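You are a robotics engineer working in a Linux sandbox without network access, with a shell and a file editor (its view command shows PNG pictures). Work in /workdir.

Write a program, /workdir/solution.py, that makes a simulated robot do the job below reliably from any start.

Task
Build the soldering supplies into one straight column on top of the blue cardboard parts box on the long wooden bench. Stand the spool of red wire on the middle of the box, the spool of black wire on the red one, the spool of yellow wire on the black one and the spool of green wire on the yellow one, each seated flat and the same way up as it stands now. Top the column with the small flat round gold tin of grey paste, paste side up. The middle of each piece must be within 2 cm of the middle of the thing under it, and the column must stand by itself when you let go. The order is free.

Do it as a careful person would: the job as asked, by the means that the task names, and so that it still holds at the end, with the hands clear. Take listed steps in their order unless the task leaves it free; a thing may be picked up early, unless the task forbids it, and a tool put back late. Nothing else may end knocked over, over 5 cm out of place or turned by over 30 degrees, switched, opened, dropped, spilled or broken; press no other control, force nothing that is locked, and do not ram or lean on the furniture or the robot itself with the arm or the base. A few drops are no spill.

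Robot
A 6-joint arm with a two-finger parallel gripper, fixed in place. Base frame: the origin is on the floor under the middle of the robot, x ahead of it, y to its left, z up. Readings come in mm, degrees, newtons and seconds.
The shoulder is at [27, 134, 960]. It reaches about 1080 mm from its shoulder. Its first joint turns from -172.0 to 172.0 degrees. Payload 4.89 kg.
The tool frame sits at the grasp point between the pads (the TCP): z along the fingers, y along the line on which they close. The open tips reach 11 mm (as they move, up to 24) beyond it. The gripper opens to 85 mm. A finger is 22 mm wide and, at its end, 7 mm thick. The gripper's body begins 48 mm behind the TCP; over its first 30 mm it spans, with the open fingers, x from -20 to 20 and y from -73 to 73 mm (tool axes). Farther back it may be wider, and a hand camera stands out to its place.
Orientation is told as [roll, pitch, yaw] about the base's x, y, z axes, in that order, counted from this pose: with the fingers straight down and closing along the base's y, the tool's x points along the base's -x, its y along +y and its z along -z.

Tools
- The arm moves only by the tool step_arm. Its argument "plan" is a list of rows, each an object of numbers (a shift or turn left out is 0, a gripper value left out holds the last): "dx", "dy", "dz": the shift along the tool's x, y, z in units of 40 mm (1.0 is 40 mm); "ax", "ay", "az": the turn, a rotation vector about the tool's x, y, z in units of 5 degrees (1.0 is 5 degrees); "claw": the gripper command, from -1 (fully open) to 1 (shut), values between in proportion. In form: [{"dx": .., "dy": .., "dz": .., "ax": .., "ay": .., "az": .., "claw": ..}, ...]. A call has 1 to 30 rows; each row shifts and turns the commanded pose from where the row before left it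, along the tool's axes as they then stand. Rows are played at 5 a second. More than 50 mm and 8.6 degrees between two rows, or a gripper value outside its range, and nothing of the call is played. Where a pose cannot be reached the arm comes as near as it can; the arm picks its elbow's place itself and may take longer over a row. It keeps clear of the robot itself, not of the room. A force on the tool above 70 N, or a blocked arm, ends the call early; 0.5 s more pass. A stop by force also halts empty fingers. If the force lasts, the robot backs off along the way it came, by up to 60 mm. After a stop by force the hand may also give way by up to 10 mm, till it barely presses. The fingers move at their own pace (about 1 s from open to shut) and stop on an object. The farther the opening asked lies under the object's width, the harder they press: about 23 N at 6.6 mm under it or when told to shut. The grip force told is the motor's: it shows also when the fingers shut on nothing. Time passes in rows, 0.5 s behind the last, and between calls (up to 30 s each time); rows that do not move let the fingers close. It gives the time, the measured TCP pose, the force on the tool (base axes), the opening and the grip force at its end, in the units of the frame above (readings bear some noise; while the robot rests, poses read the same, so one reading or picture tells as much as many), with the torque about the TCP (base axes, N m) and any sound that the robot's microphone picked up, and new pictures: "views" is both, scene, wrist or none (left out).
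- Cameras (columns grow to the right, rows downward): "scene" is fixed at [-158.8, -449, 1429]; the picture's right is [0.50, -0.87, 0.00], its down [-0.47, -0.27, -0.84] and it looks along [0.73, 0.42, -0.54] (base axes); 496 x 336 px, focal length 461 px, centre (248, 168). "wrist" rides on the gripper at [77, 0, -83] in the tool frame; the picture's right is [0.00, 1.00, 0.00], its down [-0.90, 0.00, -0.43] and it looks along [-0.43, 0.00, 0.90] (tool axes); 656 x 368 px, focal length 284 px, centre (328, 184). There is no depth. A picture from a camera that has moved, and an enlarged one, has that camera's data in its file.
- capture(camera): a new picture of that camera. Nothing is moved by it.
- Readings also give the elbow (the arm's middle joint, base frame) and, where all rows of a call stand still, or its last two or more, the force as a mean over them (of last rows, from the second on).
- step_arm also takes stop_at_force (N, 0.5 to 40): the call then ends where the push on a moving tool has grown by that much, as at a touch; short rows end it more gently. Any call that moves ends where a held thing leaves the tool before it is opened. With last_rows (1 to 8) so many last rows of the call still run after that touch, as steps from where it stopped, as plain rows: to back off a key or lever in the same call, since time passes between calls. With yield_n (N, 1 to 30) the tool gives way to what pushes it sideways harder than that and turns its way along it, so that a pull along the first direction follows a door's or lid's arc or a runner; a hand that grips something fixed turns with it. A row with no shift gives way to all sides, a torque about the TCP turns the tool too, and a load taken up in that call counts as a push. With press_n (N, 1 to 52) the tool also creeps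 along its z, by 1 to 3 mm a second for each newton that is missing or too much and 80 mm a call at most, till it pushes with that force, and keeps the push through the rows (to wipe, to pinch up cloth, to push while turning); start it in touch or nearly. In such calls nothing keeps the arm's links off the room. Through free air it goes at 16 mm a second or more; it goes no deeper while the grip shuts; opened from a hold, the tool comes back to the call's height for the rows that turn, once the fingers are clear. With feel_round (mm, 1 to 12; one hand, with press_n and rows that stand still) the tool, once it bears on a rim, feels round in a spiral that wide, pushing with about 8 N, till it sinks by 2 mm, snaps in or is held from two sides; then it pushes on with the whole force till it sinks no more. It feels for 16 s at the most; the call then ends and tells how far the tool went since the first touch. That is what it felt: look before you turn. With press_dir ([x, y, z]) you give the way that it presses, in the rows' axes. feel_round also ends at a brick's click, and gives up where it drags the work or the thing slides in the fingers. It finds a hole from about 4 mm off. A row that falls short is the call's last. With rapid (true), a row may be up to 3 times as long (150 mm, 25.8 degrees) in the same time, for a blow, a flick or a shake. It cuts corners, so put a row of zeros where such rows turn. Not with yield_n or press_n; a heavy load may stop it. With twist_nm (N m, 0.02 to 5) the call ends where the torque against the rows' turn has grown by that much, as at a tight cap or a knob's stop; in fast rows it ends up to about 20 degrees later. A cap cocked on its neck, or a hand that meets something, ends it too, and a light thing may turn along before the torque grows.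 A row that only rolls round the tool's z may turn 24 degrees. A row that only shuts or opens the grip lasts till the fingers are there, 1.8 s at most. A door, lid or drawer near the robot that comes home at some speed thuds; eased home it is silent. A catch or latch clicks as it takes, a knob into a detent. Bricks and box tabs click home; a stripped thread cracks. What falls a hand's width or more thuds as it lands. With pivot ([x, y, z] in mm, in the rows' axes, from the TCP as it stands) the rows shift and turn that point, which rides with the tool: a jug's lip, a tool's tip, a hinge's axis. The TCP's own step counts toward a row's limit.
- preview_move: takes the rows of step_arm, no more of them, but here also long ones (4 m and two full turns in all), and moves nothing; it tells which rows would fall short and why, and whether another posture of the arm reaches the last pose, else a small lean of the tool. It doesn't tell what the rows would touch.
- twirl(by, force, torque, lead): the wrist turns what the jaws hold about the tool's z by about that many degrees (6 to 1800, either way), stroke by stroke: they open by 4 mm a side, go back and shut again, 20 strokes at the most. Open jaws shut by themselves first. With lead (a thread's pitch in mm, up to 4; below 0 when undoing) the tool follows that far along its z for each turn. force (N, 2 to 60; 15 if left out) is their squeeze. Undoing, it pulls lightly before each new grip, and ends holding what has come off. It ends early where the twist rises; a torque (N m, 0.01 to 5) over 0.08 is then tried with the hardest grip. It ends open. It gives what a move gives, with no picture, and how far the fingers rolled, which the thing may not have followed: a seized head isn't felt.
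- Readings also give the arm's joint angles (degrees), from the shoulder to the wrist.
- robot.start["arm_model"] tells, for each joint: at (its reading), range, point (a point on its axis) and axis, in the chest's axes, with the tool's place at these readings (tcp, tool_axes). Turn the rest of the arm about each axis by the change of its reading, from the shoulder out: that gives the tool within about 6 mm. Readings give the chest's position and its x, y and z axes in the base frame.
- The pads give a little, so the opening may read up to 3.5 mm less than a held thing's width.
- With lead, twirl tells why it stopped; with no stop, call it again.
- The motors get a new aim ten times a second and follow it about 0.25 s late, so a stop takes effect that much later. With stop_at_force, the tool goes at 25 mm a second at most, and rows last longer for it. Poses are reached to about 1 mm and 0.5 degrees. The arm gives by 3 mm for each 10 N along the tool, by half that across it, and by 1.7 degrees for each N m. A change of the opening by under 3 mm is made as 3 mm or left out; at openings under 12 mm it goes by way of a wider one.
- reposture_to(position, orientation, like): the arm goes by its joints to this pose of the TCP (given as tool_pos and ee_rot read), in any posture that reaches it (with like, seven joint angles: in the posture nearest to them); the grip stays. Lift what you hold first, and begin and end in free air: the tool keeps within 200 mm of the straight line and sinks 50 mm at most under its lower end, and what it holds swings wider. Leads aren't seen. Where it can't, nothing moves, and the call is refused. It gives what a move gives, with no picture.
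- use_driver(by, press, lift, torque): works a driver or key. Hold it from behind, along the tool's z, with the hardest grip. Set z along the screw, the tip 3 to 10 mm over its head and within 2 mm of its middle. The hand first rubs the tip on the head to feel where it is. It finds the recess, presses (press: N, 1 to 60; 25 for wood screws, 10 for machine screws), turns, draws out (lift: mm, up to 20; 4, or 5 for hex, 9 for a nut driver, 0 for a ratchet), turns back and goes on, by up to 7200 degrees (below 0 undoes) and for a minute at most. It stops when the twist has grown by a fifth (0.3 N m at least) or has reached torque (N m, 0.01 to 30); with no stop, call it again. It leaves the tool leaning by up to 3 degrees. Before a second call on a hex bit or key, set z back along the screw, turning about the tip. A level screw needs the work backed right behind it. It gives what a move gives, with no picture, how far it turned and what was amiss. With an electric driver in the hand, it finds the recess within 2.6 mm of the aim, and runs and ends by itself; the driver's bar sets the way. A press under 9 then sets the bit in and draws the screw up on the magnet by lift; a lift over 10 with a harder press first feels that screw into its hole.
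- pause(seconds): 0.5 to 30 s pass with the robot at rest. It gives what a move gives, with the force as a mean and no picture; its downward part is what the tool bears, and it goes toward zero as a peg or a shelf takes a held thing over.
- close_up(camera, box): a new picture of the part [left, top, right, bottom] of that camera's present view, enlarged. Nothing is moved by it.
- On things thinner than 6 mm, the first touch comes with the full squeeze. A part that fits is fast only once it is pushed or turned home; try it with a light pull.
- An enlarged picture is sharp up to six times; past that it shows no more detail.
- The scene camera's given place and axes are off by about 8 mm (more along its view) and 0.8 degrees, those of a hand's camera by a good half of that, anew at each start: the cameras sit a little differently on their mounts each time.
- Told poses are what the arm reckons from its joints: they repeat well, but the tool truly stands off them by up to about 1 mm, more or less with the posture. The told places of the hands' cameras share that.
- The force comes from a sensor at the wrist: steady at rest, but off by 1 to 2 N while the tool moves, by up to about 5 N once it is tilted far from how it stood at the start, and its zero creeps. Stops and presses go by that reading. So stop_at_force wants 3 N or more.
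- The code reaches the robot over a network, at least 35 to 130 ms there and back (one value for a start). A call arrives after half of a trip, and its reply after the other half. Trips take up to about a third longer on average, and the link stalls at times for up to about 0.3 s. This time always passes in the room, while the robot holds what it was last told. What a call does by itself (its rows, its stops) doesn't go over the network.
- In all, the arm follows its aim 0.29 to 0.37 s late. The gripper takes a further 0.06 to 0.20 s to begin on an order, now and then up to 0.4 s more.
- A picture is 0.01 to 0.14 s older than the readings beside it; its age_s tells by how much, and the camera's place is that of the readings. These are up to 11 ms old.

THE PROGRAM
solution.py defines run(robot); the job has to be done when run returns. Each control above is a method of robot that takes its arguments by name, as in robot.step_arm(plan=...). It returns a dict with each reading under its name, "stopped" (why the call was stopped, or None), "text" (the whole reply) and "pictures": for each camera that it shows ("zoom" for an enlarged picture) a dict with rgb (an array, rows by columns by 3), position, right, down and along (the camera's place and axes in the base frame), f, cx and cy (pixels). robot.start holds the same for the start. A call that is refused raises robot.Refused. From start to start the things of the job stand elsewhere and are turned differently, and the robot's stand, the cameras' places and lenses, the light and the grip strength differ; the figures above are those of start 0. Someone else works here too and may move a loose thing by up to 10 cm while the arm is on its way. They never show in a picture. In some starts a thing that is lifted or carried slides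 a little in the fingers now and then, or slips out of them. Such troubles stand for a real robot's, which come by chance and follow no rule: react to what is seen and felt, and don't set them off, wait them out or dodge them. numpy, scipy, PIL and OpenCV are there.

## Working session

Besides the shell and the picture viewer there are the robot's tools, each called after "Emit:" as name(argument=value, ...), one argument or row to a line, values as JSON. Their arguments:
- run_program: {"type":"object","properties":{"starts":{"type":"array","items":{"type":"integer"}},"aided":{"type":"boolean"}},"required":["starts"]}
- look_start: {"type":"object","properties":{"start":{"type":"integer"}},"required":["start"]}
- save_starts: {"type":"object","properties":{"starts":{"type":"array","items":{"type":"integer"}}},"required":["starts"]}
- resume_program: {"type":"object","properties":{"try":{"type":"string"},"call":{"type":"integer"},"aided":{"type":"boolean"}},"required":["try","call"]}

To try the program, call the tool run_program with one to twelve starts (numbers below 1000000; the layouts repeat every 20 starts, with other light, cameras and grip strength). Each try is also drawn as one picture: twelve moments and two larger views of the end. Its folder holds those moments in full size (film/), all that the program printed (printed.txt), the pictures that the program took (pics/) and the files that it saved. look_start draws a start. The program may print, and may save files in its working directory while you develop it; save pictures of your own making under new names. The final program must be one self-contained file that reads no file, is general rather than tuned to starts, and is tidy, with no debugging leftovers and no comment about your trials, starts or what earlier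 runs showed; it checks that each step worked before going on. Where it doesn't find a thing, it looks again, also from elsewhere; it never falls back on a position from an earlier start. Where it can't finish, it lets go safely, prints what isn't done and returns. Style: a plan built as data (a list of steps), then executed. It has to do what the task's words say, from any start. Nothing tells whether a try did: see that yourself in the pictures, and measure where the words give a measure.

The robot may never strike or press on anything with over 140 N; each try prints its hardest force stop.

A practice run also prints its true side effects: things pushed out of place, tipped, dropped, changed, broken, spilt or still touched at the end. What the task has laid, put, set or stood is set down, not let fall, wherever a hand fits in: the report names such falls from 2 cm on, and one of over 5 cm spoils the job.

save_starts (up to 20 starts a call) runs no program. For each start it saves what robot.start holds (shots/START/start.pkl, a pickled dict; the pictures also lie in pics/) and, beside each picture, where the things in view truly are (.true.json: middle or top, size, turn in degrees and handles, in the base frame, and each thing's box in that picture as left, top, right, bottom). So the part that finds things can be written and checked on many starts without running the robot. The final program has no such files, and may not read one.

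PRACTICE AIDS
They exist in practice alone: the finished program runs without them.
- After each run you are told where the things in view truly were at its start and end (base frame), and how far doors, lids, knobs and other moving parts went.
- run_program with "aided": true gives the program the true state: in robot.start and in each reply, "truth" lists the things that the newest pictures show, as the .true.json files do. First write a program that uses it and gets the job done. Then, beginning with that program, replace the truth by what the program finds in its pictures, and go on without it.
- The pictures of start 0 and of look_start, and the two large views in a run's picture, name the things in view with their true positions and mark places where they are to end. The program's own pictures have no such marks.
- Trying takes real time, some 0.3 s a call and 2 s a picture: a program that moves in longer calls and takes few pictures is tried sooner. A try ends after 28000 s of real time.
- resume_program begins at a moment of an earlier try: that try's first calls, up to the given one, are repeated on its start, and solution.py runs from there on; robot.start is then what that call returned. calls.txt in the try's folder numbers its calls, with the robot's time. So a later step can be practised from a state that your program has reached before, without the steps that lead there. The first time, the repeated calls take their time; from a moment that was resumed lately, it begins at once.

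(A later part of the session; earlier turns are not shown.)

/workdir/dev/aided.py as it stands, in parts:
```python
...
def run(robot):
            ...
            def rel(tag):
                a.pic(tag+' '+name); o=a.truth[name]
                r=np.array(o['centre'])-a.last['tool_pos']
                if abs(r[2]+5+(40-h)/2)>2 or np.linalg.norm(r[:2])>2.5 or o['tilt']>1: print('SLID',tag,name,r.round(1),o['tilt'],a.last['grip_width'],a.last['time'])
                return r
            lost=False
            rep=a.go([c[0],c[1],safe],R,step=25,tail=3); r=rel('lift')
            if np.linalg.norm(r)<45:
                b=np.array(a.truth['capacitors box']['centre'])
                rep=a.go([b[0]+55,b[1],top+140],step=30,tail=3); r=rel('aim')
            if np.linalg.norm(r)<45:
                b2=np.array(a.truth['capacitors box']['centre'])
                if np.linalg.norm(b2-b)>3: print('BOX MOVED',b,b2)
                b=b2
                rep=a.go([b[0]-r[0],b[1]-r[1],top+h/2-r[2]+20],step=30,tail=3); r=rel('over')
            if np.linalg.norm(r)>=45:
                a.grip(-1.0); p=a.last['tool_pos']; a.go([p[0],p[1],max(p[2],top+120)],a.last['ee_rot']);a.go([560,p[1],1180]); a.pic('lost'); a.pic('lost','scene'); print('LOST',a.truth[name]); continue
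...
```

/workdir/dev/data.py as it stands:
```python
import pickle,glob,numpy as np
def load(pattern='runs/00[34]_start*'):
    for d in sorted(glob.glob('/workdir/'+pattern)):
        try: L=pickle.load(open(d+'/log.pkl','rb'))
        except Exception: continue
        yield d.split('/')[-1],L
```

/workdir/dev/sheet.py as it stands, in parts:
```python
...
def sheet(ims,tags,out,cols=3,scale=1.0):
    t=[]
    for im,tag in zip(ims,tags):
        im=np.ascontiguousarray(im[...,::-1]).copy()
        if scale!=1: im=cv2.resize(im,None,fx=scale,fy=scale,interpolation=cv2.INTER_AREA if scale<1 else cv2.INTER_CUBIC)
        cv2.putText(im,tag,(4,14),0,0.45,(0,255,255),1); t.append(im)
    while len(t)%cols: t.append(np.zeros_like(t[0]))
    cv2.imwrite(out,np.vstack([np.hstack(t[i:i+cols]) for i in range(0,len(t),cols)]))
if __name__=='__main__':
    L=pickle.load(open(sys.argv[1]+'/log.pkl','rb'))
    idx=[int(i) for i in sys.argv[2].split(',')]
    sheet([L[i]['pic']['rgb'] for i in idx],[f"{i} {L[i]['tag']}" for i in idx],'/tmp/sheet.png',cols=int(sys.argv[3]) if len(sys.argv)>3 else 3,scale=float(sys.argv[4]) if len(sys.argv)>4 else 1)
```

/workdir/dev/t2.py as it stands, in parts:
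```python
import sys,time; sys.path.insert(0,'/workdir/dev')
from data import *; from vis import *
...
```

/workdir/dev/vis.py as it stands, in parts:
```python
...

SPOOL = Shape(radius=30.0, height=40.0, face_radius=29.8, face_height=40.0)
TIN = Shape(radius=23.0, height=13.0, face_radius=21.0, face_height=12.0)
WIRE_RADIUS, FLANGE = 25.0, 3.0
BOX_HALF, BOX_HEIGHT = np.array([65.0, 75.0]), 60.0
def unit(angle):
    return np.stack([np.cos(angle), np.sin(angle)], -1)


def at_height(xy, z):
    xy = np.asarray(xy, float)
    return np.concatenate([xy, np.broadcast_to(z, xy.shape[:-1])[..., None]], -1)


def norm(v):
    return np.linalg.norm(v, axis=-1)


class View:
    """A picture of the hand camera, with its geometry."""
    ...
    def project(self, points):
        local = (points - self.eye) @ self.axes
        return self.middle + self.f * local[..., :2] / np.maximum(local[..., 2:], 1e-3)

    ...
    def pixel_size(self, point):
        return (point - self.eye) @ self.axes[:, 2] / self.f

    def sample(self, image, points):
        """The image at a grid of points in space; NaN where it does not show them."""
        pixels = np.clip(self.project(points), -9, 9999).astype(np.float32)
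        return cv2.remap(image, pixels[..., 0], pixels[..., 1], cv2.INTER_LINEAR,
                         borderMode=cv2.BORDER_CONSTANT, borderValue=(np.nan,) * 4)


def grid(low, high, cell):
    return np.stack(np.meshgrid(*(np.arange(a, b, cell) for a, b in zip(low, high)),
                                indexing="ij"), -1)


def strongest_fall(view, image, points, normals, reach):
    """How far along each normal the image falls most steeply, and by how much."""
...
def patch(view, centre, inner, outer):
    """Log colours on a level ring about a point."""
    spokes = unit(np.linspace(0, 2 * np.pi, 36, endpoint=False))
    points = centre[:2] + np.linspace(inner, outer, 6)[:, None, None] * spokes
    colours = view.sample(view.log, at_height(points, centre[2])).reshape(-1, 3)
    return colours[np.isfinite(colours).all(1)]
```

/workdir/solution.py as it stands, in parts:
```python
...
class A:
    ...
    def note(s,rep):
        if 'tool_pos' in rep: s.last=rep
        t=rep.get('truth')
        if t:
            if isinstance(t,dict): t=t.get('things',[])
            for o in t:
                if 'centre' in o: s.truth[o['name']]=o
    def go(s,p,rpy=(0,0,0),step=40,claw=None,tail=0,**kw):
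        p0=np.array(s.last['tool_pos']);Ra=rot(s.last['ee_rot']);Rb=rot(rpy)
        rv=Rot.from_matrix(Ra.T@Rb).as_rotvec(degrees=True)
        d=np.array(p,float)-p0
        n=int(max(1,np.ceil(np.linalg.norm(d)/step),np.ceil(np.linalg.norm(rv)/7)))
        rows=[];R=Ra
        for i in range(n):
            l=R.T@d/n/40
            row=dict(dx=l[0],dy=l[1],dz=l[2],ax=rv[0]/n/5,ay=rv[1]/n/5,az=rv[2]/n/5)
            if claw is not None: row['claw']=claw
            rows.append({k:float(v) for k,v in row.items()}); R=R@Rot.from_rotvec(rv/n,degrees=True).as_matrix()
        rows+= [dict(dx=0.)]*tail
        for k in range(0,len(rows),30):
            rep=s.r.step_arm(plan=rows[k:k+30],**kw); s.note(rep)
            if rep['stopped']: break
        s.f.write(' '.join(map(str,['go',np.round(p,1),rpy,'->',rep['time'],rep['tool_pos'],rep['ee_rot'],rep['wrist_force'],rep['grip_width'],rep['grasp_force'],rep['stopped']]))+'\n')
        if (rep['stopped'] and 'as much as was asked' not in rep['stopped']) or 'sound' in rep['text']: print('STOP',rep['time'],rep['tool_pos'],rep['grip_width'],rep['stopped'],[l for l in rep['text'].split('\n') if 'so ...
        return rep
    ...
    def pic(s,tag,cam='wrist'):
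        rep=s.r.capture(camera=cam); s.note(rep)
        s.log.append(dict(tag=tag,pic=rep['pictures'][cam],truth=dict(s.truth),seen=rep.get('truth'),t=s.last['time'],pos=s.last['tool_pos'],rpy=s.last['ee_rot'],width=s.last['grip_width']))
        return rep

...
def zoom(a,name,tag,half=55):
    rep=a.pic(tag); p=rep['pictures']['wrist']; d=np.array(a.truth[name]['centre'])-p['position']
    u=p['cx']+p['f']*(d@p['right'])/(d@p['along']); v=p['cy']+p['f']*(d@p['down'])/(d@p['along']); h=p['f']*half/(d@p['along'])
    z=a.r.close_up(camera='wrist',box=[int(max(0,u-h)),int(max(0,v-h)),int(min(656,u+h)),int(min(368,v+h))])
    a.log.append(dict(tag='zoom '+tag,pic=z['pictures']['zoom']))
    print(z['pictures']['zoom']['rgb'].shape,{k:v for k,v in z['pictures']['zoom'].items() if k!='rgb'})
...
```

```bash
cd /workdir; python3 - <<'EOF'
s=open('dev/vis.py').read()
s=s.replace("face_radius=29.8","face_radius=30.1").replace("face_radius=21.0","face_radius=20.1")
s+='''

def box_outline(view, poses, bench, count=12):
    """Points on the outline that boxes at (x, y, angle) would show, and their outward normals."""
    poses = np.atleast_2d(poses)
    outward = unit(poses[:, 2:] + np.arange(4) * np.pi / 2)
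    across = outward[..., ::-1] * [-1, 1]
    middles = poses[:, None, :2] + outward * np.tile(BOX_HALF, 2)[:, None]
    spread = np.tile(BOX_HALF[::-1], 2)[:, None] * np.linspace(-0.88, 0.88, count)
    xy = middles[:, :, None] + across[:, :, None] * spread[..., None]
    side_shows = ((view.eye[:2] - middles) * outward).sum(-1) > 0
    points = at_height(xy, np.where(side_shows, bench, bench + BOX_HEIGHT)[..., None])
    normals = at_height(np.repeat(outward, count, 1), 0.0)
    return points.reshape(len(poses), -1, 3), normals


def fit_box(view, pose, bench):
    """Draws a box's pose onto its outline. Gives the pose and the share of each side that agrees."""
    pixel = view.pixel_size(at_height(pose[:2], bench))
    for reach in (6.0 + 2 * pixel, 2.0 + 2 * pixel, 1.0 + 2 * pixel):
        (points,), (normals,) = box_outline(view, pose, bench, 24)
        shift, fall, _ = strongest_fall(view, view.blue, points, normals, reach)
        edge, sharp, start = points + shift[:, None] * normals, fall > 0.12, pose

        def misfit(trial):
            (points,), (normals,) = box_outline(view, trial, bench, 24)
            return ((edge - points) * normals).sum(1)

        pose = least_squares(lambda p: np.r_[misfit(p)[sharp], (p - start) * [0.05, 0.05, 3]], pose,
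                             loss="cauchy", f_scale=0.4 + 0.4 * pixel, x_scale=[1, 1, 0.02]).x
    agrees = sharp & (np.abs(misfit(pose)) < 1.0 + 0.6 * pixel)
    return pose, agrees.reshape(4, -1).mean(1)


def search_box(view, near, slack, bench):
    """The box's pose within slack of a place, by its outline."""
    poses = grid([*(near - slack), 0], [*(near + slack), np.pi], (6, 6, np.radians(6)))
    scores = []
    for row in poses:
        points, normals = box_outline(view, row.reshape(-1, 3), bench, 8)
        inside, outside = (view.sample(view.blue, points + k * normals) for k in (-5, 5))
        scores.append(np.nan_to_num(np.clip(inside - outside, -0.2, 0.6)
                                    + 0.4 * np.clip(inside, 0, 0.5)).mean(1))
    return fit_box(view, poses.reshape(-1, 3)[np.argmax(scores)], bench)


def blue_blob(view, low, high, bench):
    """The middle and the area of the largest blue patch at the box's height."""
    points = grid(low, high, (4, 4))
    blue = (view.sample(view.blue, at_height(points, bench + BOX_HEIGHT)) > 0.45).astype(np.uint8)
    blue = cv2.morphologyEx(blue, cv2.MORPH_OPEN, np.ones((3, 3), np.uint8))
    count, labels, stats, _ = cv2.connectedComponentsWithStats(blue)
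    if count < 2:
        return None, 0
    best = 1 + stats[1:, cv2.CC_STAT_AREA].argmax()
    return points[labels == best].mean(0), 16 * stats[best, cv2.CC_STAT_AREA]


def wire_colour(view, top):
    """Log colour of the wire under a spool's top, relative to white, and how wide it shows (px)."""
    toward = view.eye[:2] - top[:2]
    spokes = unit(np.arctan2(toward[1], toward[0]) + np.linspace(-0.6, 0.6, 9))
    slope = (view.eye[2] - top[2]) / max(norm(toward) - SPOOL.radius, 1.0)
    upper = top[2] - FLANGE - (SPOOL.radius - WIRE_RADIUS) * slope
    lower = top[2] - SPOOL.height + FLANGE
    heights = lower + (upper - lower) * np.linspace(0.3, 0.7, 5)
    points = np.stack([at_height(top[:2] + WIRE_RADIUS * spokes, z) for z in heights])
    colours = view.sample(view.log, points)
    if upper <= lower or not np.isfinite(colours).all():
        return None, 0.0
    width = 2.5 * norm(view.project(points[0, 4]) - view.project(points[-1, 4]))
    return np.median(colours, (0, 1)), width
'''
s=s.replace('''    return np.stack(np.meshgrid(*(np.arange(a, b, cell) for a, b in zip(low, high)),
                                indexing="ij"), -1)''','''    cells = np.broadcast_to(cell, len(low))
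    return np.stack(np.meshgrid(*map(np.arange, low, high, cells), indexing="ij"), -1)''')
open('dev/vis.py','w').write(s)
EOF
cat > dev/t3.py <<'EOF'
import sys,time; sys.path.insert(0,'/workdir/dev')
from data import *; from vis import *
np.set_printoptions(precision=2,suppress=True,linewidth=200)
from collections import defaultdict
M={'003_start0':[3.06,2.09,-1.52,0.02,0.33,-0.04],'004_start1':[2.44,-0.69,5.71,-0.36,0.06,-0.17],'004_start10':[-6.95,-2.76,-6.86,0.11,-0.39,-0.47],'004_start2':[-2.57,-2.11,-5.78,0.21,0.03,-0.05],'004_start3':[-3.71,0.56,4.16,0.2,-0.14,-0.05],'004_start4':[-1.13,-2.11,3.38,-0.32,-0.13,-0.33],'004_start5':[0.05,4.52,9.07,0.26,0.11,0.36],'004_start6':[3.32,2.07,1.94,-0.22,-0.11,0.4],'004_start7':[-1.17,-5.21,1.48,0.24,0.17,-0.43],'004_start8':[-2.8,1.14,-0.07,0.11,-0.24,0.31],'004_start9':[-2.21,3.39,-0.23,0.27,-0.17,0.92]}
if __name__=='__main__':
  res=defaultdict(list); col=defaultdict(list); maps=[]
  for name,L in load():
    acc=[]
    for i,e in enumerate(L):
        if e['pic']['rgb'].shape[0]!=368: continue
        v=View(e['pic'],np.array(M[name])); b=e['truth']['capacitors box']; tag=' '.join(e['tag'].split()[:2])
        tp=np.array([*b['centre'][:2],np.radians(b['yaw'])])
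        def err(p): return [*(p[:2]-tp[:2]),(np.degrees(p[2]-tp[2])+90)%180-90]
        if tag=='survey':
            c,a=blue_blob(v,(380,-850),(900,700),780)
            if i==1:
                t0=time.time();p,q=search_box(v,c,60,780); print(name,i,c-tp[:2],a,np.array(err(p)),q,round(time.time()-t0,2))
            P=at_height(grid((350,-850),(1000,700),4),780); acc.append(v.sample(v.log,P))
        elif tag.split()[0] in('over','placed'):
            p,q=fit_box(v,tp+[2,-2,0.01],780); s=np.sort(q)
            res[tag].append(err(p)+[max(q[0],q[2]),max(q[1],q[3]),q.mean()])
        if tag.split()[0] in('survey','hover','high'):
          for o in e['seen']:
            if 'spool' in o['name'] and o['tilt']<5 and o['centre'][2]<805:
                c=np.array(o['centre'])+[0,0,20]; uv=v.project(c)
                if not(30<uv[0]<626 and 30<uv[1]<(330 if 240<uv[0]<420 else 215)): continue
                w=np.median(patch(v,c,2,24),0); k,wd=wire_colour(v,c)
                if wd>3: col[o['name']].append([*(k-w),(k-w)[0]-(k-w)[1],(k-w)[2]-(k-w)[1],wd])
    if len(maps)<6:
        ims=[]
        for a in acc[1:2]:
            a=cv2.GaussianBlur(a,(0,0),1.0); g=a[...,1]-a[...,0]; bb=a[...,2]-a[...,0]
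            f=np.nan_to_num(np.clip((g-0.36*bb)*1500+128,0,255)).astype('u1')
            maps.append(np.hstack([np.nan_to_num(np.exp(a)-12).clip(0,255).astype('u1')[...,::-1],cv2.applyColorMap(f,cv2.COLORMAP_JET)]))
  cv2.imwrite('/tmp/sheet.png',np.vstack(maps))
  for k in sorted(res):
    A=np.array(res[k]); print(k,len(A),'maxerr',np.abs(A[:,:3]).max(0),'minq',A[:,3:].min(0))
  for k in col:
    A=np.array(col[k]); print(k,len(A),'med',np.median(A,0),'min',A.min(0),'max',A.max(0))
EOF
python3 dev/t3.py
```

```text
003_start0 1 [-1.89 -0.35] 16448 [ 7.2  -1.72 -0.08] [1. 1. 1. 0.] 0.06
004_start1 1 [-4.42  2.48] 15824 [ 1.75  0.63 -0.06] [1. 1. 1. 1.] 0.06
004_start10 1 [-14.98 -33.58] 9184 [ 0.37 -1.12 -0.33] [1. 1. 1. 1.] 0.05
004_start2 1 [ 31.12 -17.84] 9056 [ 0.44 -0.45 -0.03] [1.   1.   1.   0.92] 0.05
004_start3 1 [-7.53  4.83] 14896 [ 1.72 -0.28 -0.3 ] [0.92 1.   1.   1.  ] 0.06
004_start4 1 [-36.2    4.78] 8896 [-0.62 -0.2   0.19] [1.   0.04 0.96 1.  ] 0.05
004_start5 1 [-2.41 -1.56] 16992 [-0.78 -0.68 -0.24] [1. 1. 1. 1.] 0.05
004_start6 1 [-0.84  0.55] 16720 [0.86 0.4  0.33] [1. 1. 1. 1.] 0.06
004_start7 1 [-1.42 -0.98] 16864 [ 2.74 -2.07 -0.19] [1.   1.   0.96 0.  ] 0.05
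004_start8 1 [ -5.96 -36.59] 8928 [-0.59 -0.41 -0.07] [0.75 1.   1.   1.  ] 0.05
004_start9 1 [-1.79 -0.4 ] 16976 [-0.8  -0.49 -0.03] [1. 1. 1. 1.] 0.05
over black 9 maxerr [3.9  1.8  0.31] minq [0.83 0.92 0.66]
over green 9 maxerr [1.44 0.67 0.36] minq [1.   1.   0.71]
over red 10 maxerr [5.34 1.92 0.36] minq [0.75 0.88 0.59]
over tin 7 maxerr [1.38 0.95 0.4 ] minq [1.  1.  0.7]
over yellow 9 maxerr [2.48 1.1  0.26] minq [0.62 1.   0.68]
placed black 9 maxerr [1.79 1.28 0.36] minq [0.96 1.   0.75]
placed green 9 maxerr [1.08 0.62 0.4 ] minq [1.  1.  0.7]
placed red 10 maxerr [3.27 1.5  0.44] minq [1.   1.   0.75]
placed tin 7 maxerr [1.14 0.89 0.42] minq [1.   1.   0.69]
placed yellow 9 maxerr [1.34 0.98 0.3 ] minq [1.   1.   0.72]
red wire spool 31 med [-0.77 -1.39 -1.57  0.59 -0.18  7.11] min [-0.94 -1.77 -1.97  0.33 -0.25  3.38] max [-0.41 -0.75 -0.78  0.94 -0.03 14.89]
yellow wire spool 35 med [-0.49 -0.72 -1.44  0.23 -0.7   7.52] min [-0.69 -0.96 -1.99  0.13 -1.04  3.05] max [-0.33 -0.46 -0.85  0.29 -0.39 23.94]
black wire spool 35 med [-1.22 -1.36 -1.56  0.13 -0.15  7.11] min [-1.69 -1.82 -1.99  0.03 -0.21  3.04] max [-0.73 -0.82 -0.92  0.19 -0.07 15.56]
green wire spool 33 med [-1.17 -1.01 -1.38 -0.21 -0.36  8.16] min [-1.73 -1.48 -1.71 -0.37 -0.53  3.23] max [-0.87 -0.63 -0.49 -0.    0.36 18.21]
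```

View /tmp/sheet.png

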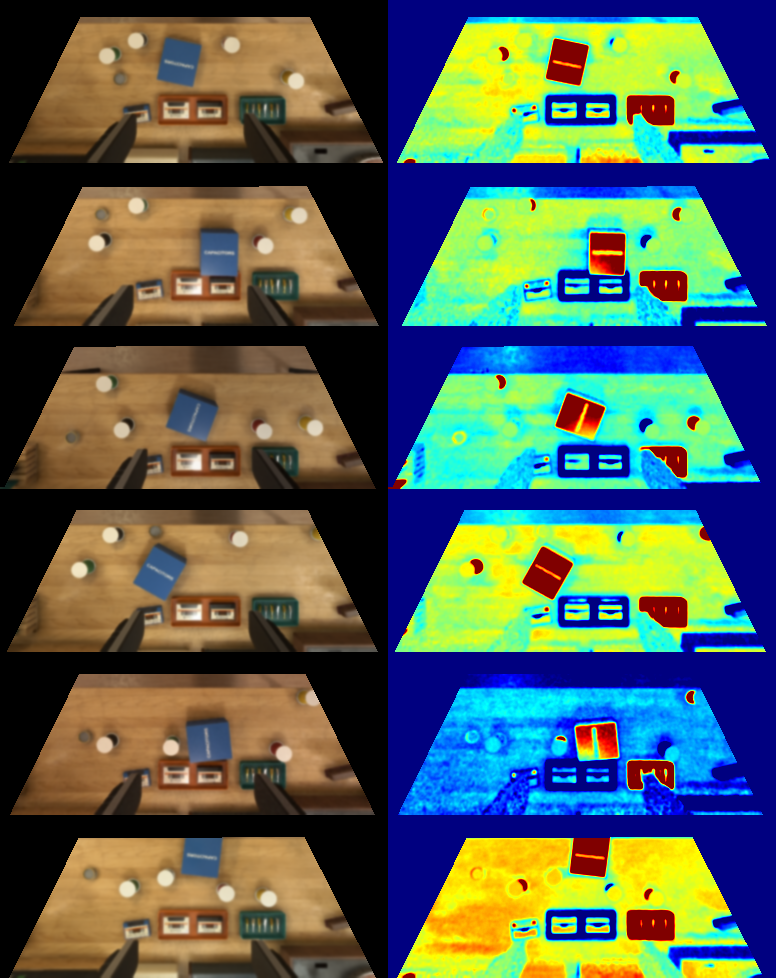

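```bash
cd /workdir; cat > dev/main.py <<'EOF'
"""Builds a column of four wire spools and a tin of solder paste on the blue parts box.

Everything is found with the hand camera, whose mount is calibrated on the spools.
Lengths are in mm and headings in degrees, in the base frame, unless noted.
"""
from dataclasses import dataclass, field, replace

import cv2
import numpy as np
from scipy.optimize import least_squares, linear_sum_assignment
from scipy.spatial.transform import Rotation

# ---------------------------------------------------------------- the plan and the things


@dataclass(frozen=True)
class Step:
    piece: str
    onto: str


PLAN = [
    Step("red spool", onto="box"),
    Step("black spool", onto="red spool"),
    Step("yellow spool", onto="black spool"),
    Step("green spool", onto="yellow spool"),
    Step("tin", onto="green spool"),
]


@dataclass(frozen=True)
class Shape:
    """A round piece. Its face is the disc on top by which the camera knows it."""
    radius: float
    height: float
    face_radius: float
    face_height: float
    tip_gap: float  # from its foot up to the fingertips that hold it


SPOOL = Shape(radius=30.0, height=40.0, face_radius=30.1, face_height=40.0, tip_gap=5.0)
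TIN = Shape(radius=23.0, height=13.0, face_radius=20.1, face_height=12.0, tip_gap=2.0)
WIRE_RADIUS, FLANGE = 25.0, 3.0
BOX_HALF, BOX_HEIGHT = np.array([65.0, 75.0]), 60.0

# Each wire's tint as log(red / green) and log(blue / green), measured against white.
WIRES = {
    "red spool": (0.65, -0.18),
    "black spool": (0.12, -0.15),
    "yellow spool": (0.23, -0.75),
    "green spool": (-0.24, -0.38),
}
SHAPES = {**dict.fromkeys(WIRES, SPOOL), "tin": TIN}

ROUGH_BENCH = 780.0  # only starts the search; the height is then measured
AREA = (np.array([340.0, -900.0]), np.array([1000.0, 760.0]))
MAP_CELL = 5.0
FULL_OPENING = 85.0
CROSSING_GAP = 18.0  # between a carried piece and the top that it is brought over
CENTRED = 10.0  # offset accepted between a piece and the thing under it
MAX_SETBACKS = 12


class Setback(Exception):
    """A step did not work; the job goes on after a fresh look."""


class GiveUp(Exception):
    """The job cannot be finished."""


# ---------------------------------------------------------------- geometry


def norm(vectors):
    return np.linalg.norm(vectors, axis=-1)


def unit(degrees):
    angle = np.radians(degrees)
    return np.stack([np.cos(angle), np.sin(angle)], -1)


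def heading(vector):
    return np.degrees(np.arctan2(vector[1], vector[0]))


def spokes(count):
    return unit(np.arange(count) * 360.0 / count)


def at_height(xy, z):
    xy = np.asarray(xy, float)
    return np.concatenate([xy, np.broadcast_to(z, xy.shape[:-1])[..., None]], -1)


def grid(low, high, cell):
    cells = np.broadcast_to(cell, len(low))
    return np.stack(np.meshgrid(*map(np.arange, low, high, cells), indexing="ij"), -1)


def box_distance(box, xy):
    """Distance from points to a box at (x, y, heading), seen from above; negative inside."""
    axes = unit(box[2] + np.array([0.0, 90.0]))
    beyond = np.abs((xy - box[:2]) @ axes.T) - BOX_HALF
    return norm(np.maximum(beyond, 0)) + np.minimum(beyond.max(-1), 0)


def tool_axes(roll, pitch, yaw):
    turn = Rotation.from_euler("xyz", [roll, pitch, yaw], degrees=True).as_matrix()
    return turn @ np.diag([-1.0, 1.0, -1.0])


@dataclass(frozen=True)
class Pose:
    """A tool pose with the jaws closing level; lean swings the fingers away from the camera."""
    x: float
    y: float
    z: float
    yaw: float = 0.0
    lean: float = 0.0

    @property
    def xy(self):
        return np.array([self.x, self.y])

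    @property
    def point(self):
        return np.array([self.x, self.y, self.z])

    @property
    def axes(self):
        return tool_axes(0.0, -self.lean, self.yaw)

    def at(self, xy=None, **changes):
        if xy is not None:
            changes.update(x=xy[0], y=xy[1])
        return replace(self, **changes)


def along(poses, stride, turn=7.0):
    """Even steps through the poses, the first one left out."""
    steps = []
    for start, end in zip(poses, poses[1:]):
        a, b = (np.array([p.x, p.y, p.z, p.yaw, p.lean]) for p in (start, end))
        count = int(np.ceil(max(norm((b - a)[:3]) / stride, norm((b - a)[3:]) / turn, 1e-6)))
        steps += [Pose(*(a + (b - a) * k / count)) for k in range(1, count + 1)]
    return steps


# Views of the whole bench; the turned and leaning ones also reveal the camera's mount.
SURVEY = [
    Pose(530, 330, 1230), Pose(520, 130, 1080, yaw=55), Pose(430, 130, 1080, lean=25),
    Pose(530, -80, 1230), Pose(430, -330, 1080, lean=25), Pose(520, -300, 1080, yaw=-55),
    Pose(530, -470, 1230),
]
WIDER_SURVEY = [
    Pose(420, -620, 1160, yaw=-30, lean=10), Pose(620, -330, 1180), Pose(420, -100, 1180),
    Pose(620, 130, 1180), Pose(450, 520, 1160, yaw=20, lean=10),
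]


# ---------------------------------------------------------------- pictures


class View:
    """A picture of the hand camera, with its geometry and the contrasts that mark things."""

    def __init__(self, picture, mount):
        self.picture = picture
        self.f = picture["f"]
        self.middle = np.array([picture["cx"], picture["cy"]]) - 0.5
        rgb = cv2.GaussianBlur(picture["rgb"].astype(np.float32), (0, 0), 0.7) + 12
        self.log = np.log(rgb)
        self.blue = self.log[..., 2] - self.log[..., 0]
        self.lid = self.blue + self.log[..., 2]
        grey = -np.abs(self.blue + 0.2)
        self.faces = {SPOOL: rgb[..., 2] / (1.5 * rgb[..., 2].mean()) + 0.6 * grey, TIN: grey}
        self.set_mount(mount)

    def set_mount(self, mount):
        """Corrects the told pose by a shift and a turn, both in the camera's axes."""
        told = np.stack([self.picture[axis] for axis in ("right", "down", "along")], 1)
        self.eye = self.picture["position"] + told @ mount[:3]
        self.axes = told @ Rotation.from_rotvec(mount[3:], degrees=True).as_matrix()

    def project(self, points):
        local = (points - self.eye) @ self.axes
        return self.middle + self.f * local[..., :2] / np.maximum(local[..., 2:], 1e-3)

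    def on_plane(self, pixels, z):
        rays = at_height((pixels - self.middle) / self.f, 1.0) @ self.axes.T
        return self.eye[:2] + rays[..., :2] * ((z - self.eye[2]) / rays[..., 2])[..., None]

    def pixel_size(self, points):
        return np.maximum((points - self.eye) @ self.axes[:, 2], 20.0) / self.f

    def sample(self, image, points):
        """The image at a two-dimensional array of points; NaN where it does not show them."""
        pixels = np.clip(self.project(points), -9, 9999).astype(np.float32)
        return cv2.remap(image, pixels[..., 0], pixels[..., 1], cv2.INTER_LINEAR,
                         borderMode=cv2.BORDER_CONSTANT, borderValue=(np.nan,) * 4)

    def colours(self, centre, inner, outer):
        """Log colours on the visible part of a level ring."""
        points = centre[:2] + np.linspace(inner, outer, 6)[:, None, None] * spokes(36)
        colours = self.sample(self.log, at_height(points, centre[2])).reshape(-1, 3)
        return colours[np.isfinite(colours).all(1)]

    def edges(self, image, points, normals, reach):
        """Where along each normal the image falls most steeply, and by how much."""
        steps = np.linspace(-reach, reach, 41)
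        half = 1.2 * self.pixel_size(points)[:, None, None] * normals[:, None]
        lines = points[:, None] + steps[:, None] * normals[:, None]
        fall = self.sample(image, lines - half) - self.sample(image, lines + half)
        seen = np.isfinite(fall).all(1)
        fall = np.nan_to_num(fall)
        best, peak = fall.argmax(1), fall.max(1)
        close = np.abs(steps - steps[best, None]) < 2 * norm(half)
        weight = np.maximum(fall - 0.7 * peak[:, None], 0) * close + 1e-9
        shift = weight @ steps / weight.sum(1)
        valid = seen & (best > 0) & (best < len(steps) - 1)
        return points + shift[:, None] * normals, np.where(valid, peak, 0.0)


@dataclass
class Face:
    """A piece's face in one picture. Its apparent size gives the centre's height."""
    view: View
    centre: np.ndarray
    rim: np.ndarray  # pixels
    quality: float  # the share of the rim that shows as an edge

    def place(self, z):
        """Its middle, if it is known to be at this height."""
        return self.view.on_plane(self.rim, z).mean(0)


def ring_peaks(view, shape, z, low, high):
    """Places on a level plane round which a face's rim seems to run, the best first."""
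    cell, pad = 2.0, 2.0 * round(shape.face_radius / 2 + 4)
    points = grid(low - pad, high + pad, cell)
    plane = cv2.GaussianBlur(view.sample(view.faces[shape], at_height(points, z)), (0, 0), 0.9)
    slope = np.nan_to_num(np.stack(np.gradient(plane), -1))
    slope /= norm(slope)[..., None] + 0.025
    offsets = grid([-pad] * 2, [pad + 1] * 2, cell)
    ring = np.exp(-0.5 * ((norm(offsets) - shape.face_radius) / (0.8 * cell)) ** 2)
    kernel = -offsets / (norm(offsets)[..., None] + 1e-6) * ring[..., None] / ring.sum()
    score = sum(cv2.filter2D(slope[..., k], -1, kernel[..., k], borderType=cv2.BORDER_CONSTANT)
                for k in (0, 1))
    peaks = (score > 0.3) & (score >= cv2.dilate(score, np.ones((7, 7), np.uint8)))
    peaks &= ((points >= low) & (points <= high)).all(-1)
    return points[peaks][np.argsort(-score[peaks])]


def fit_face(view, shape, xy, z):
    circle, outward = np.array([*xy, shape.face_radius]), spokes(72)
    pixel = view.pixel_size(at_height(xy, z))
    for reach in np.array([3.0, 1.0, 0.5]) + 2 * pixel:
        edge, fall = view.edges(view.faces[shape], at_height(circle[:2] + circle[2] * outward, z),
                                at_height(outward, 0.0), reach)
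        edge = edge[fall > 0.06, :2]
        if len(edge) < 20:
            return None
        circle = least_squares(lambda c: norm(edge - c[:2]) - c[2], circle, loss="cauchy",
                               f_scale=0.2 + 0.4 * pixel).x
    if not 0.75 < circle[2] / shape.face_radius < 1.3:
        return None
    on_rim = np.abs(norm(edge - circle[:2]) - circle[2]) < 0.5 + 0.6 * pixel
    centre = view.eye + (at_height(circle[:2], z) - view.eye) * shape.face_radius / circle[2]
    rim = view.project(at_height(circle[:2] + circle[2] * spokes(8), z))
    return Face(view, centre, rim, on_rim.sum() / len(outward))


def looks_like(view, shape, centre):
    """Whether a face there would be of one even tone: white on a spool, grey on the tin."""
    colours = view.colours(centre, 2, shape.face_radius - 6)
    if len(colours) < 120:
        return False
    red, _, blue = np.median(colours, 0)
    spread = np.subtract(*np.percentile(colours[:, 2], [85, 15]))
    return -0.45 < blue - red < 0.15 and spread < 0.6 and blue > (4.4 if shape is SPOOL else 3.5)


def find_faces(view, shape, z, low, high, least, depth):
    """The faces between two corners whose size puts them within depth of z, the best first."""
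    peaks = (xy for xy in ring_peaks(view, shape, z, low, high)
             if looks_like(view, shape, at_height(xy, z)))
    fits = (fit_face(view, shape, xy, z) for xy, _ in zip(peaks, range(12)))
    faces = []
    for face in sorted(filter(None, fits), key=lambda face: -face.quality):
        if (face.quality >= least and abs(face.centre[2] - z) < depth
                and all(norm(face.place(z) - other.place(z)) > shape.radius for other in faces)):
            faces.append(face)
    return faces


def face_near(view, shape, xy, foot, slack, least=0.6):
    """The face of a piece that stands at the height foot within slack of a place, or None."""
    z = foot + shape.face_height
    depth = (0.06 if shape is SPOOL else 0.14) * (view.eye[2] - z) + 2
    faces = find_faces(view, shape, z, xy - slack, xy + slack, least, depth)
    return faces[0] if faces else None


def wire_tint(view, top, turned=0.0):
    """The tint of the wire under a spool's top, and how many pixels high the wire shows."""
    toward = view.eye[:2] - top[:2]
    slope = max(view.eye[2] - top[2], 0.0) / max(norm(toward) - SPOOL.radius, 1.0)
    upper = top[2] - FLANGE - (SPOOL.radius - WIRE_RADIUS) * slope
    lower = top[2] - SPOOL.height + FLANGE
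    arc = top[:2] + WIRE_RADIUS * unit(heading(toward) + turned + np.linspace(-10, 10, 5))
    points = np.stack([at_height(arc, z) for z in lower + (upper - lower) * np.linspace(0.3, 0.7, 5)])
    colours = view.sample(view.log, points)
    if upper <= lower or not np.isfinite(colours).all():
        return np.zeros(2), 0.0
    red, green, blue = np.median(colours, (0, 1))
    shown = 2.5 * norm(view.project(points[0, 2]) - view.project(points[-1, 2]))
    return np.array([red - green, blue - green]), shown


def white_tint(face):
    red, green, blue = np.median(face.view.colours(face.centre, 2, 20), 0)
    return np.array([red - green, blue - green])


def nearest_wire(tint):
    return min(WIRES, key=lambda name: norm(tint - WIRES[name]))


def lid_outline(boxes, z, count):
    """Points round the tops of boxes at (x, y, heading), and their outward normals."""
    boxes = np.atleast_2d(boxes)
    outward = unit(boxes[:, 2:] + np.arange(4) * 90.0)
    across = outward[..., ::-1] * [-1, 1]
    middles = boxes[:, None, :2] + outward * np.tile(BOX_HALF, 2)[:, None]
    spread = np.tile(BOX_HALF[::-1], 2)[:, None] * np.linspace(-0.88, 0.88, count)
    points = middles[:, :, None] + across[:, :, None] * spread[..., None]
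    return (at_height(points.reshape(len(boxes), -1, 2), z),
            at_height(np.repeat(outward, count, 1), 0.0))


def fit_box(view, box, z):
    """Draws a box's pose onto its top's edges. Gives it with the share of them that agrees."""
    pixel = view.pixel_size(at_height(box[:2], z))
    for reach in np.array([6.0, 2.0, 1.0]) + 2 * pixel:
        (points,), (normals,) = lid_outline(box, z, 24)
        edge, fall = view.edges(view.lid, points, normals, reach)
        sharp, start = fall > 0.2, box

        def misfit(trial):
            (points,), (normals,) = lid_outline(trial, z, 24)
            return ((edge - points) * normals).sum(1)

        box = least_squares(lambda trial: np.r_[misfit(trial)[sharp], 0.05 * (trial - start)], box,
                            loss="cauchy", f_scale=0.4 + 0.4 * pixel).x
    sides = (sharp & (np.abs(misfit(box)) < 1.0 + 0.6 * pixel)).reshape(4, -1).mean(1)
    pinned = min(sides[::2].max(), sides[1::2].max()) > 0.4
    blue = view.sample(view.blue, (points - 8 * normals)[None]) > 0.2
    return box, sides.mean() if pinned and blue.mean() > 0.2 else 0.0


def search_box(view, near, slack, z):
    """The pose of the box within slack of a place, and how well it fits."""
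    boxes = grid([*(near - slack), 0], [*(near + slack), 180], 6)
    scores = []
    for row in boxes:
        points, normals = lid_outline(row.reshape(-1, 3), z, 8)
        inside, outside = (view.sample(view.lid, points + k * normals) for k in (-5, 5))
        blue = view.sample(view.blue, points - 5 * normals)
        scores.append(np.nan_to_num(np.clip(inside - outside, -0.3, 1.0) + np.clip(blue, 0, 0.4)).mean(1))
    return fit_box(view, boxes.reshape(-1, 3)[np.argmax(scores)], z)


def find_box(view, z):
    """The box, sought round the largest blue patch, and how well it fits."""
    points = grid(*AREA, 4)
    blue = (view.sample(view.blue, at_height(points, z)) > 0.4).astype(np.uint8)
    blue = cv2.morphologyEx(blue, cv2.MORPH_OPEN, np.ones((3, 3), np.uint8))
    count, labels, stats, _ = cv2.connectedComponentsWithStats(blue)
    areas = 16 * stats[1:, cv2.CC_STAT_AREA]
    if count < 2 or areas.max() < 2500:
        return None, 0.0
    return search_box(view, points[labels == 1 + areas.argmax()].mean(0), 66, z)


def group_faces(faces, z):
    """Gathers the faces of several pictures that show the same piece."""
    groups = []
    for face in faces:
        group = next((g for g in groups if norm(g[0].place(z) - face.place(z)) < 28), None)
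        if group is None:
            groups.append([face])
        else:
            group.append(face)
    return groups


def calibrate(groups, bench):
    """The camera's mount and the bench's height that make all views of the spools agree."""
    groups = [[face for face in group if face.quality > 0.9] for group in groups]
    groups = [group for group in groups if len(group) > 1]
    prior = np.array([4.0, 4.0, 5.0, 0.4, 0.4, 0.4, 30.0])

    def misfit(values):
        z, errors = bench + values[6] + SPOOL.height, []
        for group, xy in zip(groups, values[7:].reshape(-1, 2)):
            for face in group:
                face.view.set_mount(values[:6])
                errors.append((norm(face.view.on_plane(face.rim, z) - xy) - SPOOL.face_radius) / 0.6)
        return np.concatenate([*errors, values[:7] / prior])

    start = np.concatenate([np.zeros(7), *(g[0].place(bench + SPOOL.height) for g in groups)])
    values = least_squares(misfit, start, loss="soft_l1").x
    values = least_squares(misfit, values, loss="cauchy", f_scale=2.0).x
    return values[:6], bench + values[6]


def bare_room(views, bench, things):
    """A map of the distance to where the bare wood ends: the bench's edge, trays and gear."""
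    points = grid(*AREA, MAP_CELL)
    apart = np.min([norm(points - xy) - radius for xy, radius in things], 0)
    bare = apart < 15
    for view in views:
        red, green, blue = np.moveaxis(view.sample(view.log, at_height(points, bench)), -1, 0)
        tones = cv2.GaussianBlur(np.stack([green - red - 0.36 * (blue - red), blue - red], -1), (0, 0), 1)
        around = tones[(apart > 15) & (apart < 50) & np.isfinite(tones).all(-1)]
        if len(around) > 300:
            bare |= (np.abs(tones - np.median(around, 0)) < [0.03, 0.22]).all(-1)
    bare = cv2.medianBlur(bare.astype(np.uint8), 5)
    return MAP_CELL * cv2.distanceTransform(bare, cv2.DIST_L2, 5)


# ---------------------------------------------------------------- the arm


def tip_reach(opening):
    """How far the fingertips reach beyond the TCP; they swing forward as they close."""
    return np.sqrt(57.0 ** 2 - (opening / 2 - 6) ** 2) - 32.8


def grip_height(shape, lean):
    """The TCP's height over the foot of a piece that it holds."""
    down, aside = unit(lean)
    return shape.tip_gap + tip_reach(2 * shape.radius) * down + 10 * aside


class Arm:
    def __init__(self, robot):
        self.robot, self.reading = robot, robot.start
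        model = robot.start["arm_model"]
        points, axes = np.array(model["point"]), np.array(model["axis"])
        self.shoulder = points[0] + robot.start["chest position"]
        self.span = sum(norm(np.cross(points[b] - points[a], axes[1])) for a, b in ((1, 3), (3, 4)))
        self.side = (points[5] - points[0]) @ axes[1]
        self.wrist_link = abs((points[6] - points[5]) @ axes[5])
        self.hand_length = (model["tcp"] - points[5]) @ axes[6]

    @property
    def pose(self):
        _, pitch, yaw = self.reading["ee_rot"]
        return Pose(*self.reading["tool_pos"], yaw=yaw, lean=-pitch)

    @property
    def opening(self):
        return self.reading["grip_width"]

    def bearing(self, xy):
        return heading(xy - self.shoulder[:2])

    def wrist(self, pose):
        """Points on the wrist's joints, back to the forearm's end."""
        fingers = pose.axes[:, 2]
        centre = pose.point - self.hand_length * fingers
        distance = max(norm((centre - self.shoulder)[:2]), self.side)
        left = at_height(unit(self.bearing(centre[:2]) + np.degrees(np.arccos(self.side / distance))), 0.0)
        back = np.cross(left, fingers)
        joint = centre + self.wrist_link * back / norm(back)
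        return np.array([centre, joint, joint - self.side / 2 * left, joint - self.side * left])

    def reaches(self, pose):
        return norm(self.wrist(pose)[-1] - self.shoulder) < self.span - 8

    def spheres(self, pose, opening):
        """Centres and radii of spheres that cover the fingers, the hand, its camera and the wrist."""
        half, tip = opening / 2, tip_reach(opening)
        finger = [(-6, half + 3, tip - 5, 5), (6, half + 3, tip - 5, 5), (0, half + 3, tip - 20, 12),
                  (0, half + 12, tip - 45, 15), (0, half + 12, -65, 20)]
        body = [(0, 0, -68, 22), (0, 0, -110, 45), (-45, 0, -110, 28), (0, 0, -170, 48), (82, 0, -94, 30)]
        local = np.array([*finger, *((x, -y, z, r) for x, y, z, r in finger), *body])
        centres = pose.point + local[:, :3] @ pose.axes.T
        return np.vstack([centres, self.wrist(pose)]), np.r_[local[:, 3], [58.0] * 4]

    def play(self, steps, settle=0, **options):
        """Moves through the steps. Gives the reason if it was stopped on the way."""
        point, axes, rows = np.array(self.reading["tool_pos"]), tool_axes(*self.reading["ee_rot"]), []
        for step in steps:
            shift = axes.T @ (step.point - point) / 40
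            turn = Rotation.from_matrix(axes.T @ step.axes).as_rotvec(degrees=True) / 5
            rows.append(dict(zip(("dx", "dy", "dz", "ax", "ay", "az"), map(float, [*shift, *turn]))))
            point, axes = step.point, step.axes
        rows += [{"dx": 0.0}] * settle
        for first in range(0, len(rows), 30):
            self.reading = self.robot.step_arm(plan=rows[first:first + 30], **options)
            if self.reading["stopped"]:
                return self.reading["stopped"]
        return None

    def move(self, *poses, stride=45.0, settle=1):
        stopped = self.play(along([self.pose, *poses], stride), settle)
        if stopped:
            raise Setback(f"a move was {stopped}")
        if norm(self.pose.point - poses[-1].point) > 10:
            raise Setback("a move fell short")

    def lower(self, *stages):
        """Goes straight down through (height, stride) stages. Tells whether it touched anything."""
        steps, pose = [], self.pose
        for z, stride in stages:
            if z < pose.z:
                steps += along([pose, pose.at(z=z)], stride)
                pose = steps[-1]
        return self.play(steps, stop_at_force=4.0) is not None

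    def grip(self, claw):
        self.reading = self.robot.step_arm(plan=[{"claw": claw}, {"dx": 0.0}])

    def close(self):
        self.grip(1.0)

    def open(self):
        if self.opening < FULL_OPENING - 3:
            self.grip(-1.0)


# ---------------------------------------------------------------- what is known of the bench


@dataclass
class World:
    bench: float = ROUGH_BENCH
    box: np.ndarray = None  # x, y, heading
    column: dict = field(default_factory=dict)  # name: middle, from the box upward
    loose: dict = field(default_factory=dict)  # name: middle of its foot (x, y, z)
    room: np.ndarray = None

    @property
    def lid(self):
        return self.bench + BOX_HEIGHT

    @property
    def top(self):
        return self.lid + sum(SHAPES[name].height for name in self.column)

    @property
    def top_name(self):
        return [*["box"], *self.column][-1]

    @property
    def top_middle(self):
        return self.column.get(self.top_name, self.box[:2])

    def move_box(self, box):
        """Takes a new pose of the box; the column rides with it."""
        shift = box[:2] - self.box[:2]
        if norm(shift) > 4:
            self.column = {name: xy + shift for name, xy in self.column.items()}
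        self.box = box

    def clearance(self, centres, radii, but):
        """The least gap between spheres and the box, the column and the loose pieces but one."""
        xy = centres[:, :2]
        solids = [(box_distance(self.box, xy), self.lid)]
        solids += [(norm(xy - middle) - SPOOL.radius, self.top) for middle in self.column.values()]
        solids += [(norm(xy - foot[:2]) - SHAPES[name].radius, foot[2] + SHAPES[name].height)
                   for name, foot in self.loose.items() if name != but]
        return min((np.hypot(np.maximum(aside, 0), np.maximum(centres[:, 2] - top, 0)) - radii).min()
                   for aside, top in solids)

    def bare(self, xy):
        cells = np.rint((xy - AREA[0]) / MAP_CELL).astype(int).clip(0, np.array(self.room.shape) - 1)
        return self.room[cells[..., 0], cells[..., 1]]

    def crowding(self, xy, name):
        """How bad it is for a piece to pass low over these places, or to come down on them."""
        radius = SHAPES[name].radius
        to_box = box_distance(self.box, xy) - radius
        cost = np.maximum(radius + 35 - self.bare(xy), 0) / 20 + np.maximum(20 - to_box, 0) ** 2 / 10
        for other, foot in self.loose.items():
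            if other != name:
                gap = norm(xy - foot[:2]) - radius - SHAPES[other].radius
                cost = cost + np.maximum(30 - gap, 0) / 5
        return cost


# ---------------------------------------------------------------- the job


class Job:
    def __init__(self, robot):
        self.robot, self.arm, self.world = robot, Arm(robot), World()
        self.mount = np.zeros(6)
        self.white = np.zeros(2)
        self.held = None  # the name of the piece in the fingers
        self.hang = np.zeros(3)  # its foot, from the TCP, in the base's axes with the tool at yaw 0
        self.bad_grasps = []

    # ------------------------------------------------------------ looking

    def look(self):
        return View(self.robot.capture(camera="wrist")["pictures"]["wrist"], self.mount)

    def look_from(self, pose):
        self.travel(pose, settle=2)
        return self.look()

    def tour(self, poses):
        if abs(self.arm.pose.y - poses[-1].y) < abs(self.arm.pose.y - poses[0].y):
            poses = poses[::-1]
        return [self.look_from(pose) for pose in poses]

    def sightings(self, views, shape, foot):
        """The pieces of a shape that stand at a height, each as the faces that show it."""
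        z = foot + shape.face_height
        share = 0.1 if shape is SPOOL else 0.14
        faces = [face for view in views
                 for face in find_faces(view, shape, z, *AREA, 0.75, share * (view.eye[2] - z))]
        return group_faces(faces, z)

    def get_bearings(self):
        """Calibrates the camera, measures the bench's height and finds everything on it."""
        views = self.tour(SURVEY)
        spools = self.sightings(views, SPOOL, self.world.bench)
        if sum(len(group) > 1 for group in spools) < 2:
            views += self.tour(WIDER_SURVEY)
            spools = self.sightings(views, SPOOL, self.world.bench)
        if not spools:
            raise GiveUp("no spool was found")
        self.mount, self.world.bench = calibrate(spools, self.world.bench)
        self.white = np.median([white_tint(face) for group in spools for face in group], 0)
        for view in views:
            view.set_mount(self.mount)
        self.read_bench(views)
        if self.world.box is None or len(self.world.loose) < len(SHAPES):
            views += self.tour(WIDER_SURVEY)
            self.read_bench(views)
        if self.world.box is None:
            raise GiveUp("the box was not found")
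        things = [(foot[:2], SHAPES[name].radius) for name, foot in self.world.loose.items()]
        self.world.room = bare_room(views, self.world.bench, [*things, (self.world.box[:2], 80)])

    def read_bench(self, views):
        """Takes the places of the box and of the loose pieces from these views."""
        world = self.world
        box, quality = max((find_box(view, world.lid) for view in views), key=lambda fit: fit[1])
        if quality > 0.55:
            if world.box is None:
                world.box = box
            world.move_box(box)
        world.loose = {}
        for foot in (world.bench, world.lid):
            self.name_spools(self.free_standing(views, SPOOL, foot), foot)
            tins = self.free_standing(views, TIN, foot)
            if tins and "tin" not in {**world.column, **world.loose}:
                world.loose["tin"] = self.foot_of(max(tins, key=len), TIN, foot)

    def free_standing(self, views, shape, foot):
        """Sightings that can be a piece on the bench, or on the box beside the column."""
        world, groups = self.world, []
        for group in self.sightings(views, shape, foot):
            xy = self.foot_of(group, shape, foot)[:2]
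            on_box = world.box is not None and box_distance(world.box, xy) < 0
            taken = [*world.column.values(), *(other[:2] for other in world.loose.values())]
            if on_box == (foot > world.bench) and all(norm(xy - other) > 40 for other in taken):
                groups.append(group)
        return groups

    @staticmethod
    def foot_of(group, shape, foot):
        return at_height(np.median([face.place(foot + shape.face_height) for face in group], 0), foot)

    def name_spools(self, groups, foot):
        """Tells the spools apart by their wires and notes them as loose."""
        names = [name for name in WIRES if name not in {**self.world.column, **self.world.loose}]
        if not names or not groups:
            return
        costs = np.ones((len(groups), len(names)))
        for row, group in zip(costs, groups):
            top = self.foot_of(group, SPOOL, foot) + [0, 0, SPOOL.height]
            tints, shown = map(np.array, zip(*(wire_tint(face.view, top) for face in group)))
            if shown.max() > 2.5:
                clear = tints[shown >= 0.5 * shown.max()] - self.white
                row[:] = [np.median(norm(clear - WIRES[name])) for name in names]
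        for row, column in zip(*linear_sum_assignment(costs)):
            if costs[row, column] < 0.35:
                self.world.loose[names[column]] = self.foot_of(groups[row], SPOOL, foot)

    def search(self, name):
        """Looks over the bench for a piece, from more places if need be."""
        views = []
        for poses in (SURVEY, WIDER_SURVEY):
            views += self.tour(poses)
            self.read_bench(views)
            if name in self.world.loose:
                return
        raise GiveUp(f"the {name} was not found standing anywhere")

    def track_box(self, view):
        """Follows the box in a view from over it. Tells whether it was seen."""
        world = self.world
        box, quality = fit_box(view, world.box, world.lid)
        if quality < 0.45:
            box, quality = search_box(view, world.box[:2], 114, world.lid)
        if quality >= 0.35:
            world.move_box(box)
        return quality >= 0.35

    def look_down_on_column(self):
        world = self.world
        for height in (90, 180):
            view = self.look_from(Pose(*world.top_middle, world.top + height, self.arm.pose.yaw))
            if self.track_box(view):
                return view
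        self.read_bench(self.tour(SURVEY))
        return self.look_from(Pose(*world.top_middle, world.top + 90))

    def check_top(self, name):
        """Finds out what tops the column now, where the named piece may just have been added."""
        world = self.world
        view = self.look_down_on_column()
        face = face_near(view, SHAPES[name], world.top_middle, world.top, 32)
        if face:
            middle = face.place(world.top + SHAPES[name].face_height)
            if norm(middle - world.top_middle) <= CENTRED:
                world.column[name] = middle
                world.loose.pop(name, None)
            else:
                world.loose[name] = at_height(middle, world.top)
            return
        while world.column:
            top_name, middle = world.column.popitem()
            face = face_near(view, SHAPES[top_name], middle, world.top, 32)
            if face:
                self.check_top(top_name)
                return

    def inspect(self):
        """Checks from two sides that every spool shows its wire, in its place in the column."""
        world = self.world
        for side in (-35, 35):
            yaw = self.arm.bearing(world.box[:2]) + side
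            view = self.look_from(Pose(*(world.box[:2] - 150 * unit(yaw)), world.top + 50, yaw, 10))
            top = world.lid
            for name, middle in world.column.items():
                top += SHAPES[name].height
                for turned in (-30, 30) if name in WIRES else ():
                    tint, _ = wire_tint(view, at_height(middle, top), turned)
                    if nearest_wire(tint - self.white) != name:
                        raise GiveUp(f"the {name} does not show in its place in the column")

    # ------------------------------------------------------------ moving

    def travel(self, pose, settle=1):
        """Takes the empty hand to a pose, over everything that stands on the bench."""
        start = self.arm.pose
        height = self.world.top + 90
        if norm(pose.xy - start.xy) < 5 and abs(pose.yaw - start.yaw) < 5:
            route = [start.at(z=max(start.z, min(pose.z, start.z + 50))), pose]
        else:
            route = [self.in_reach(start.at(z=max(start.z, min(height, start.z + 60)))),
                     self.in_reach(start.at(z=max(start.z, height))),
                     self.in_reach(pose.at(z=max(pose.z, height))), pose]
        corners = [start]
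        for corner in route:
            if norm(corner.point - corners[-1].point) > 3 or corner is pose:
                corners.append(corner)
        self.arm.move(*corners[1:], settle=settle)

    def in_reach(self, pose):
        """The pose, drawn in toward the shoulder as far as it takes to reach it."""
        inward = -5 * unit(self.arm.bearing(pose.xy))
        for _ in range(80):
            if self.arm.reaches(pose):
                break
            pose = pose.at(pose.xy + inward)
        return pose

    def clearance(self, poses, opening, name):
        centres, radii = zip(*(self.arm.spheres(pose, opening) for pose in poses))
        return self.world.clearance(np.vstack(centres), np.concatenate(radii), name)

    def choose_grasp(self, name):
        """The most upright grasp in reach whose fingers come down clear of the neighbours."""
        foot, shape = self.world.loose[name], SHAPES[name]
        bearing = self.arm.bearing(foot[:2])
        best, least = None, np.inf
        for lean in (0, 6, 12, 18, 24, 30, 36):
            for yaw in bearing + np.arange(-100, 101, 10):
                pose = Pose(*foot[:2], foot[2] + grip_height(shape, lean), yaw, lean)
                way_in = [pose.at(z=pose.z + rise) for rise in (0, 30, 60, 90)]
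                if not self.arm.reaches(way_in[-1]):
                    continue
                gap = self.clearance(way_in, FULL_OPENING, name)
                tips = foot[:2] + 48 * unit(yaw + np.array([90, -90]))
                tried = sum(norm(bad.xy - pose.xy) < 15 and abs(bad.yaw - yaw) < 25 for bad in self.bad_grasps)
                cost = (lean + 0.1 * abs(yaw) + 1.5 * max(25 - gap, 0) + 40 * tried
                        + 0.5 * np.maximum(20 - self.world.bare(tips), 0).sum())
                if gap > 1 and cost < least:
                    best, least = pose, cost
            if least < lean + 6:
                break
        if best is None:
            raise GiveUp(f"the {name} is out of reach or hemmed in")
        return best

    def ground_routes(self, name, start):
        """Ways over bare bench to a place beside the box, as (cost, via, end), the best first."""
        world, radius = self.world, SHAPES[name].radius
        rays = world.box[:2] + np.arange(80.0, 180.0, 2.0)[:, None, None] * spokes(36)
        ends = rays[(box_distance(world.box, rays) > radius + 22).argmax(0), np.arange(36)]
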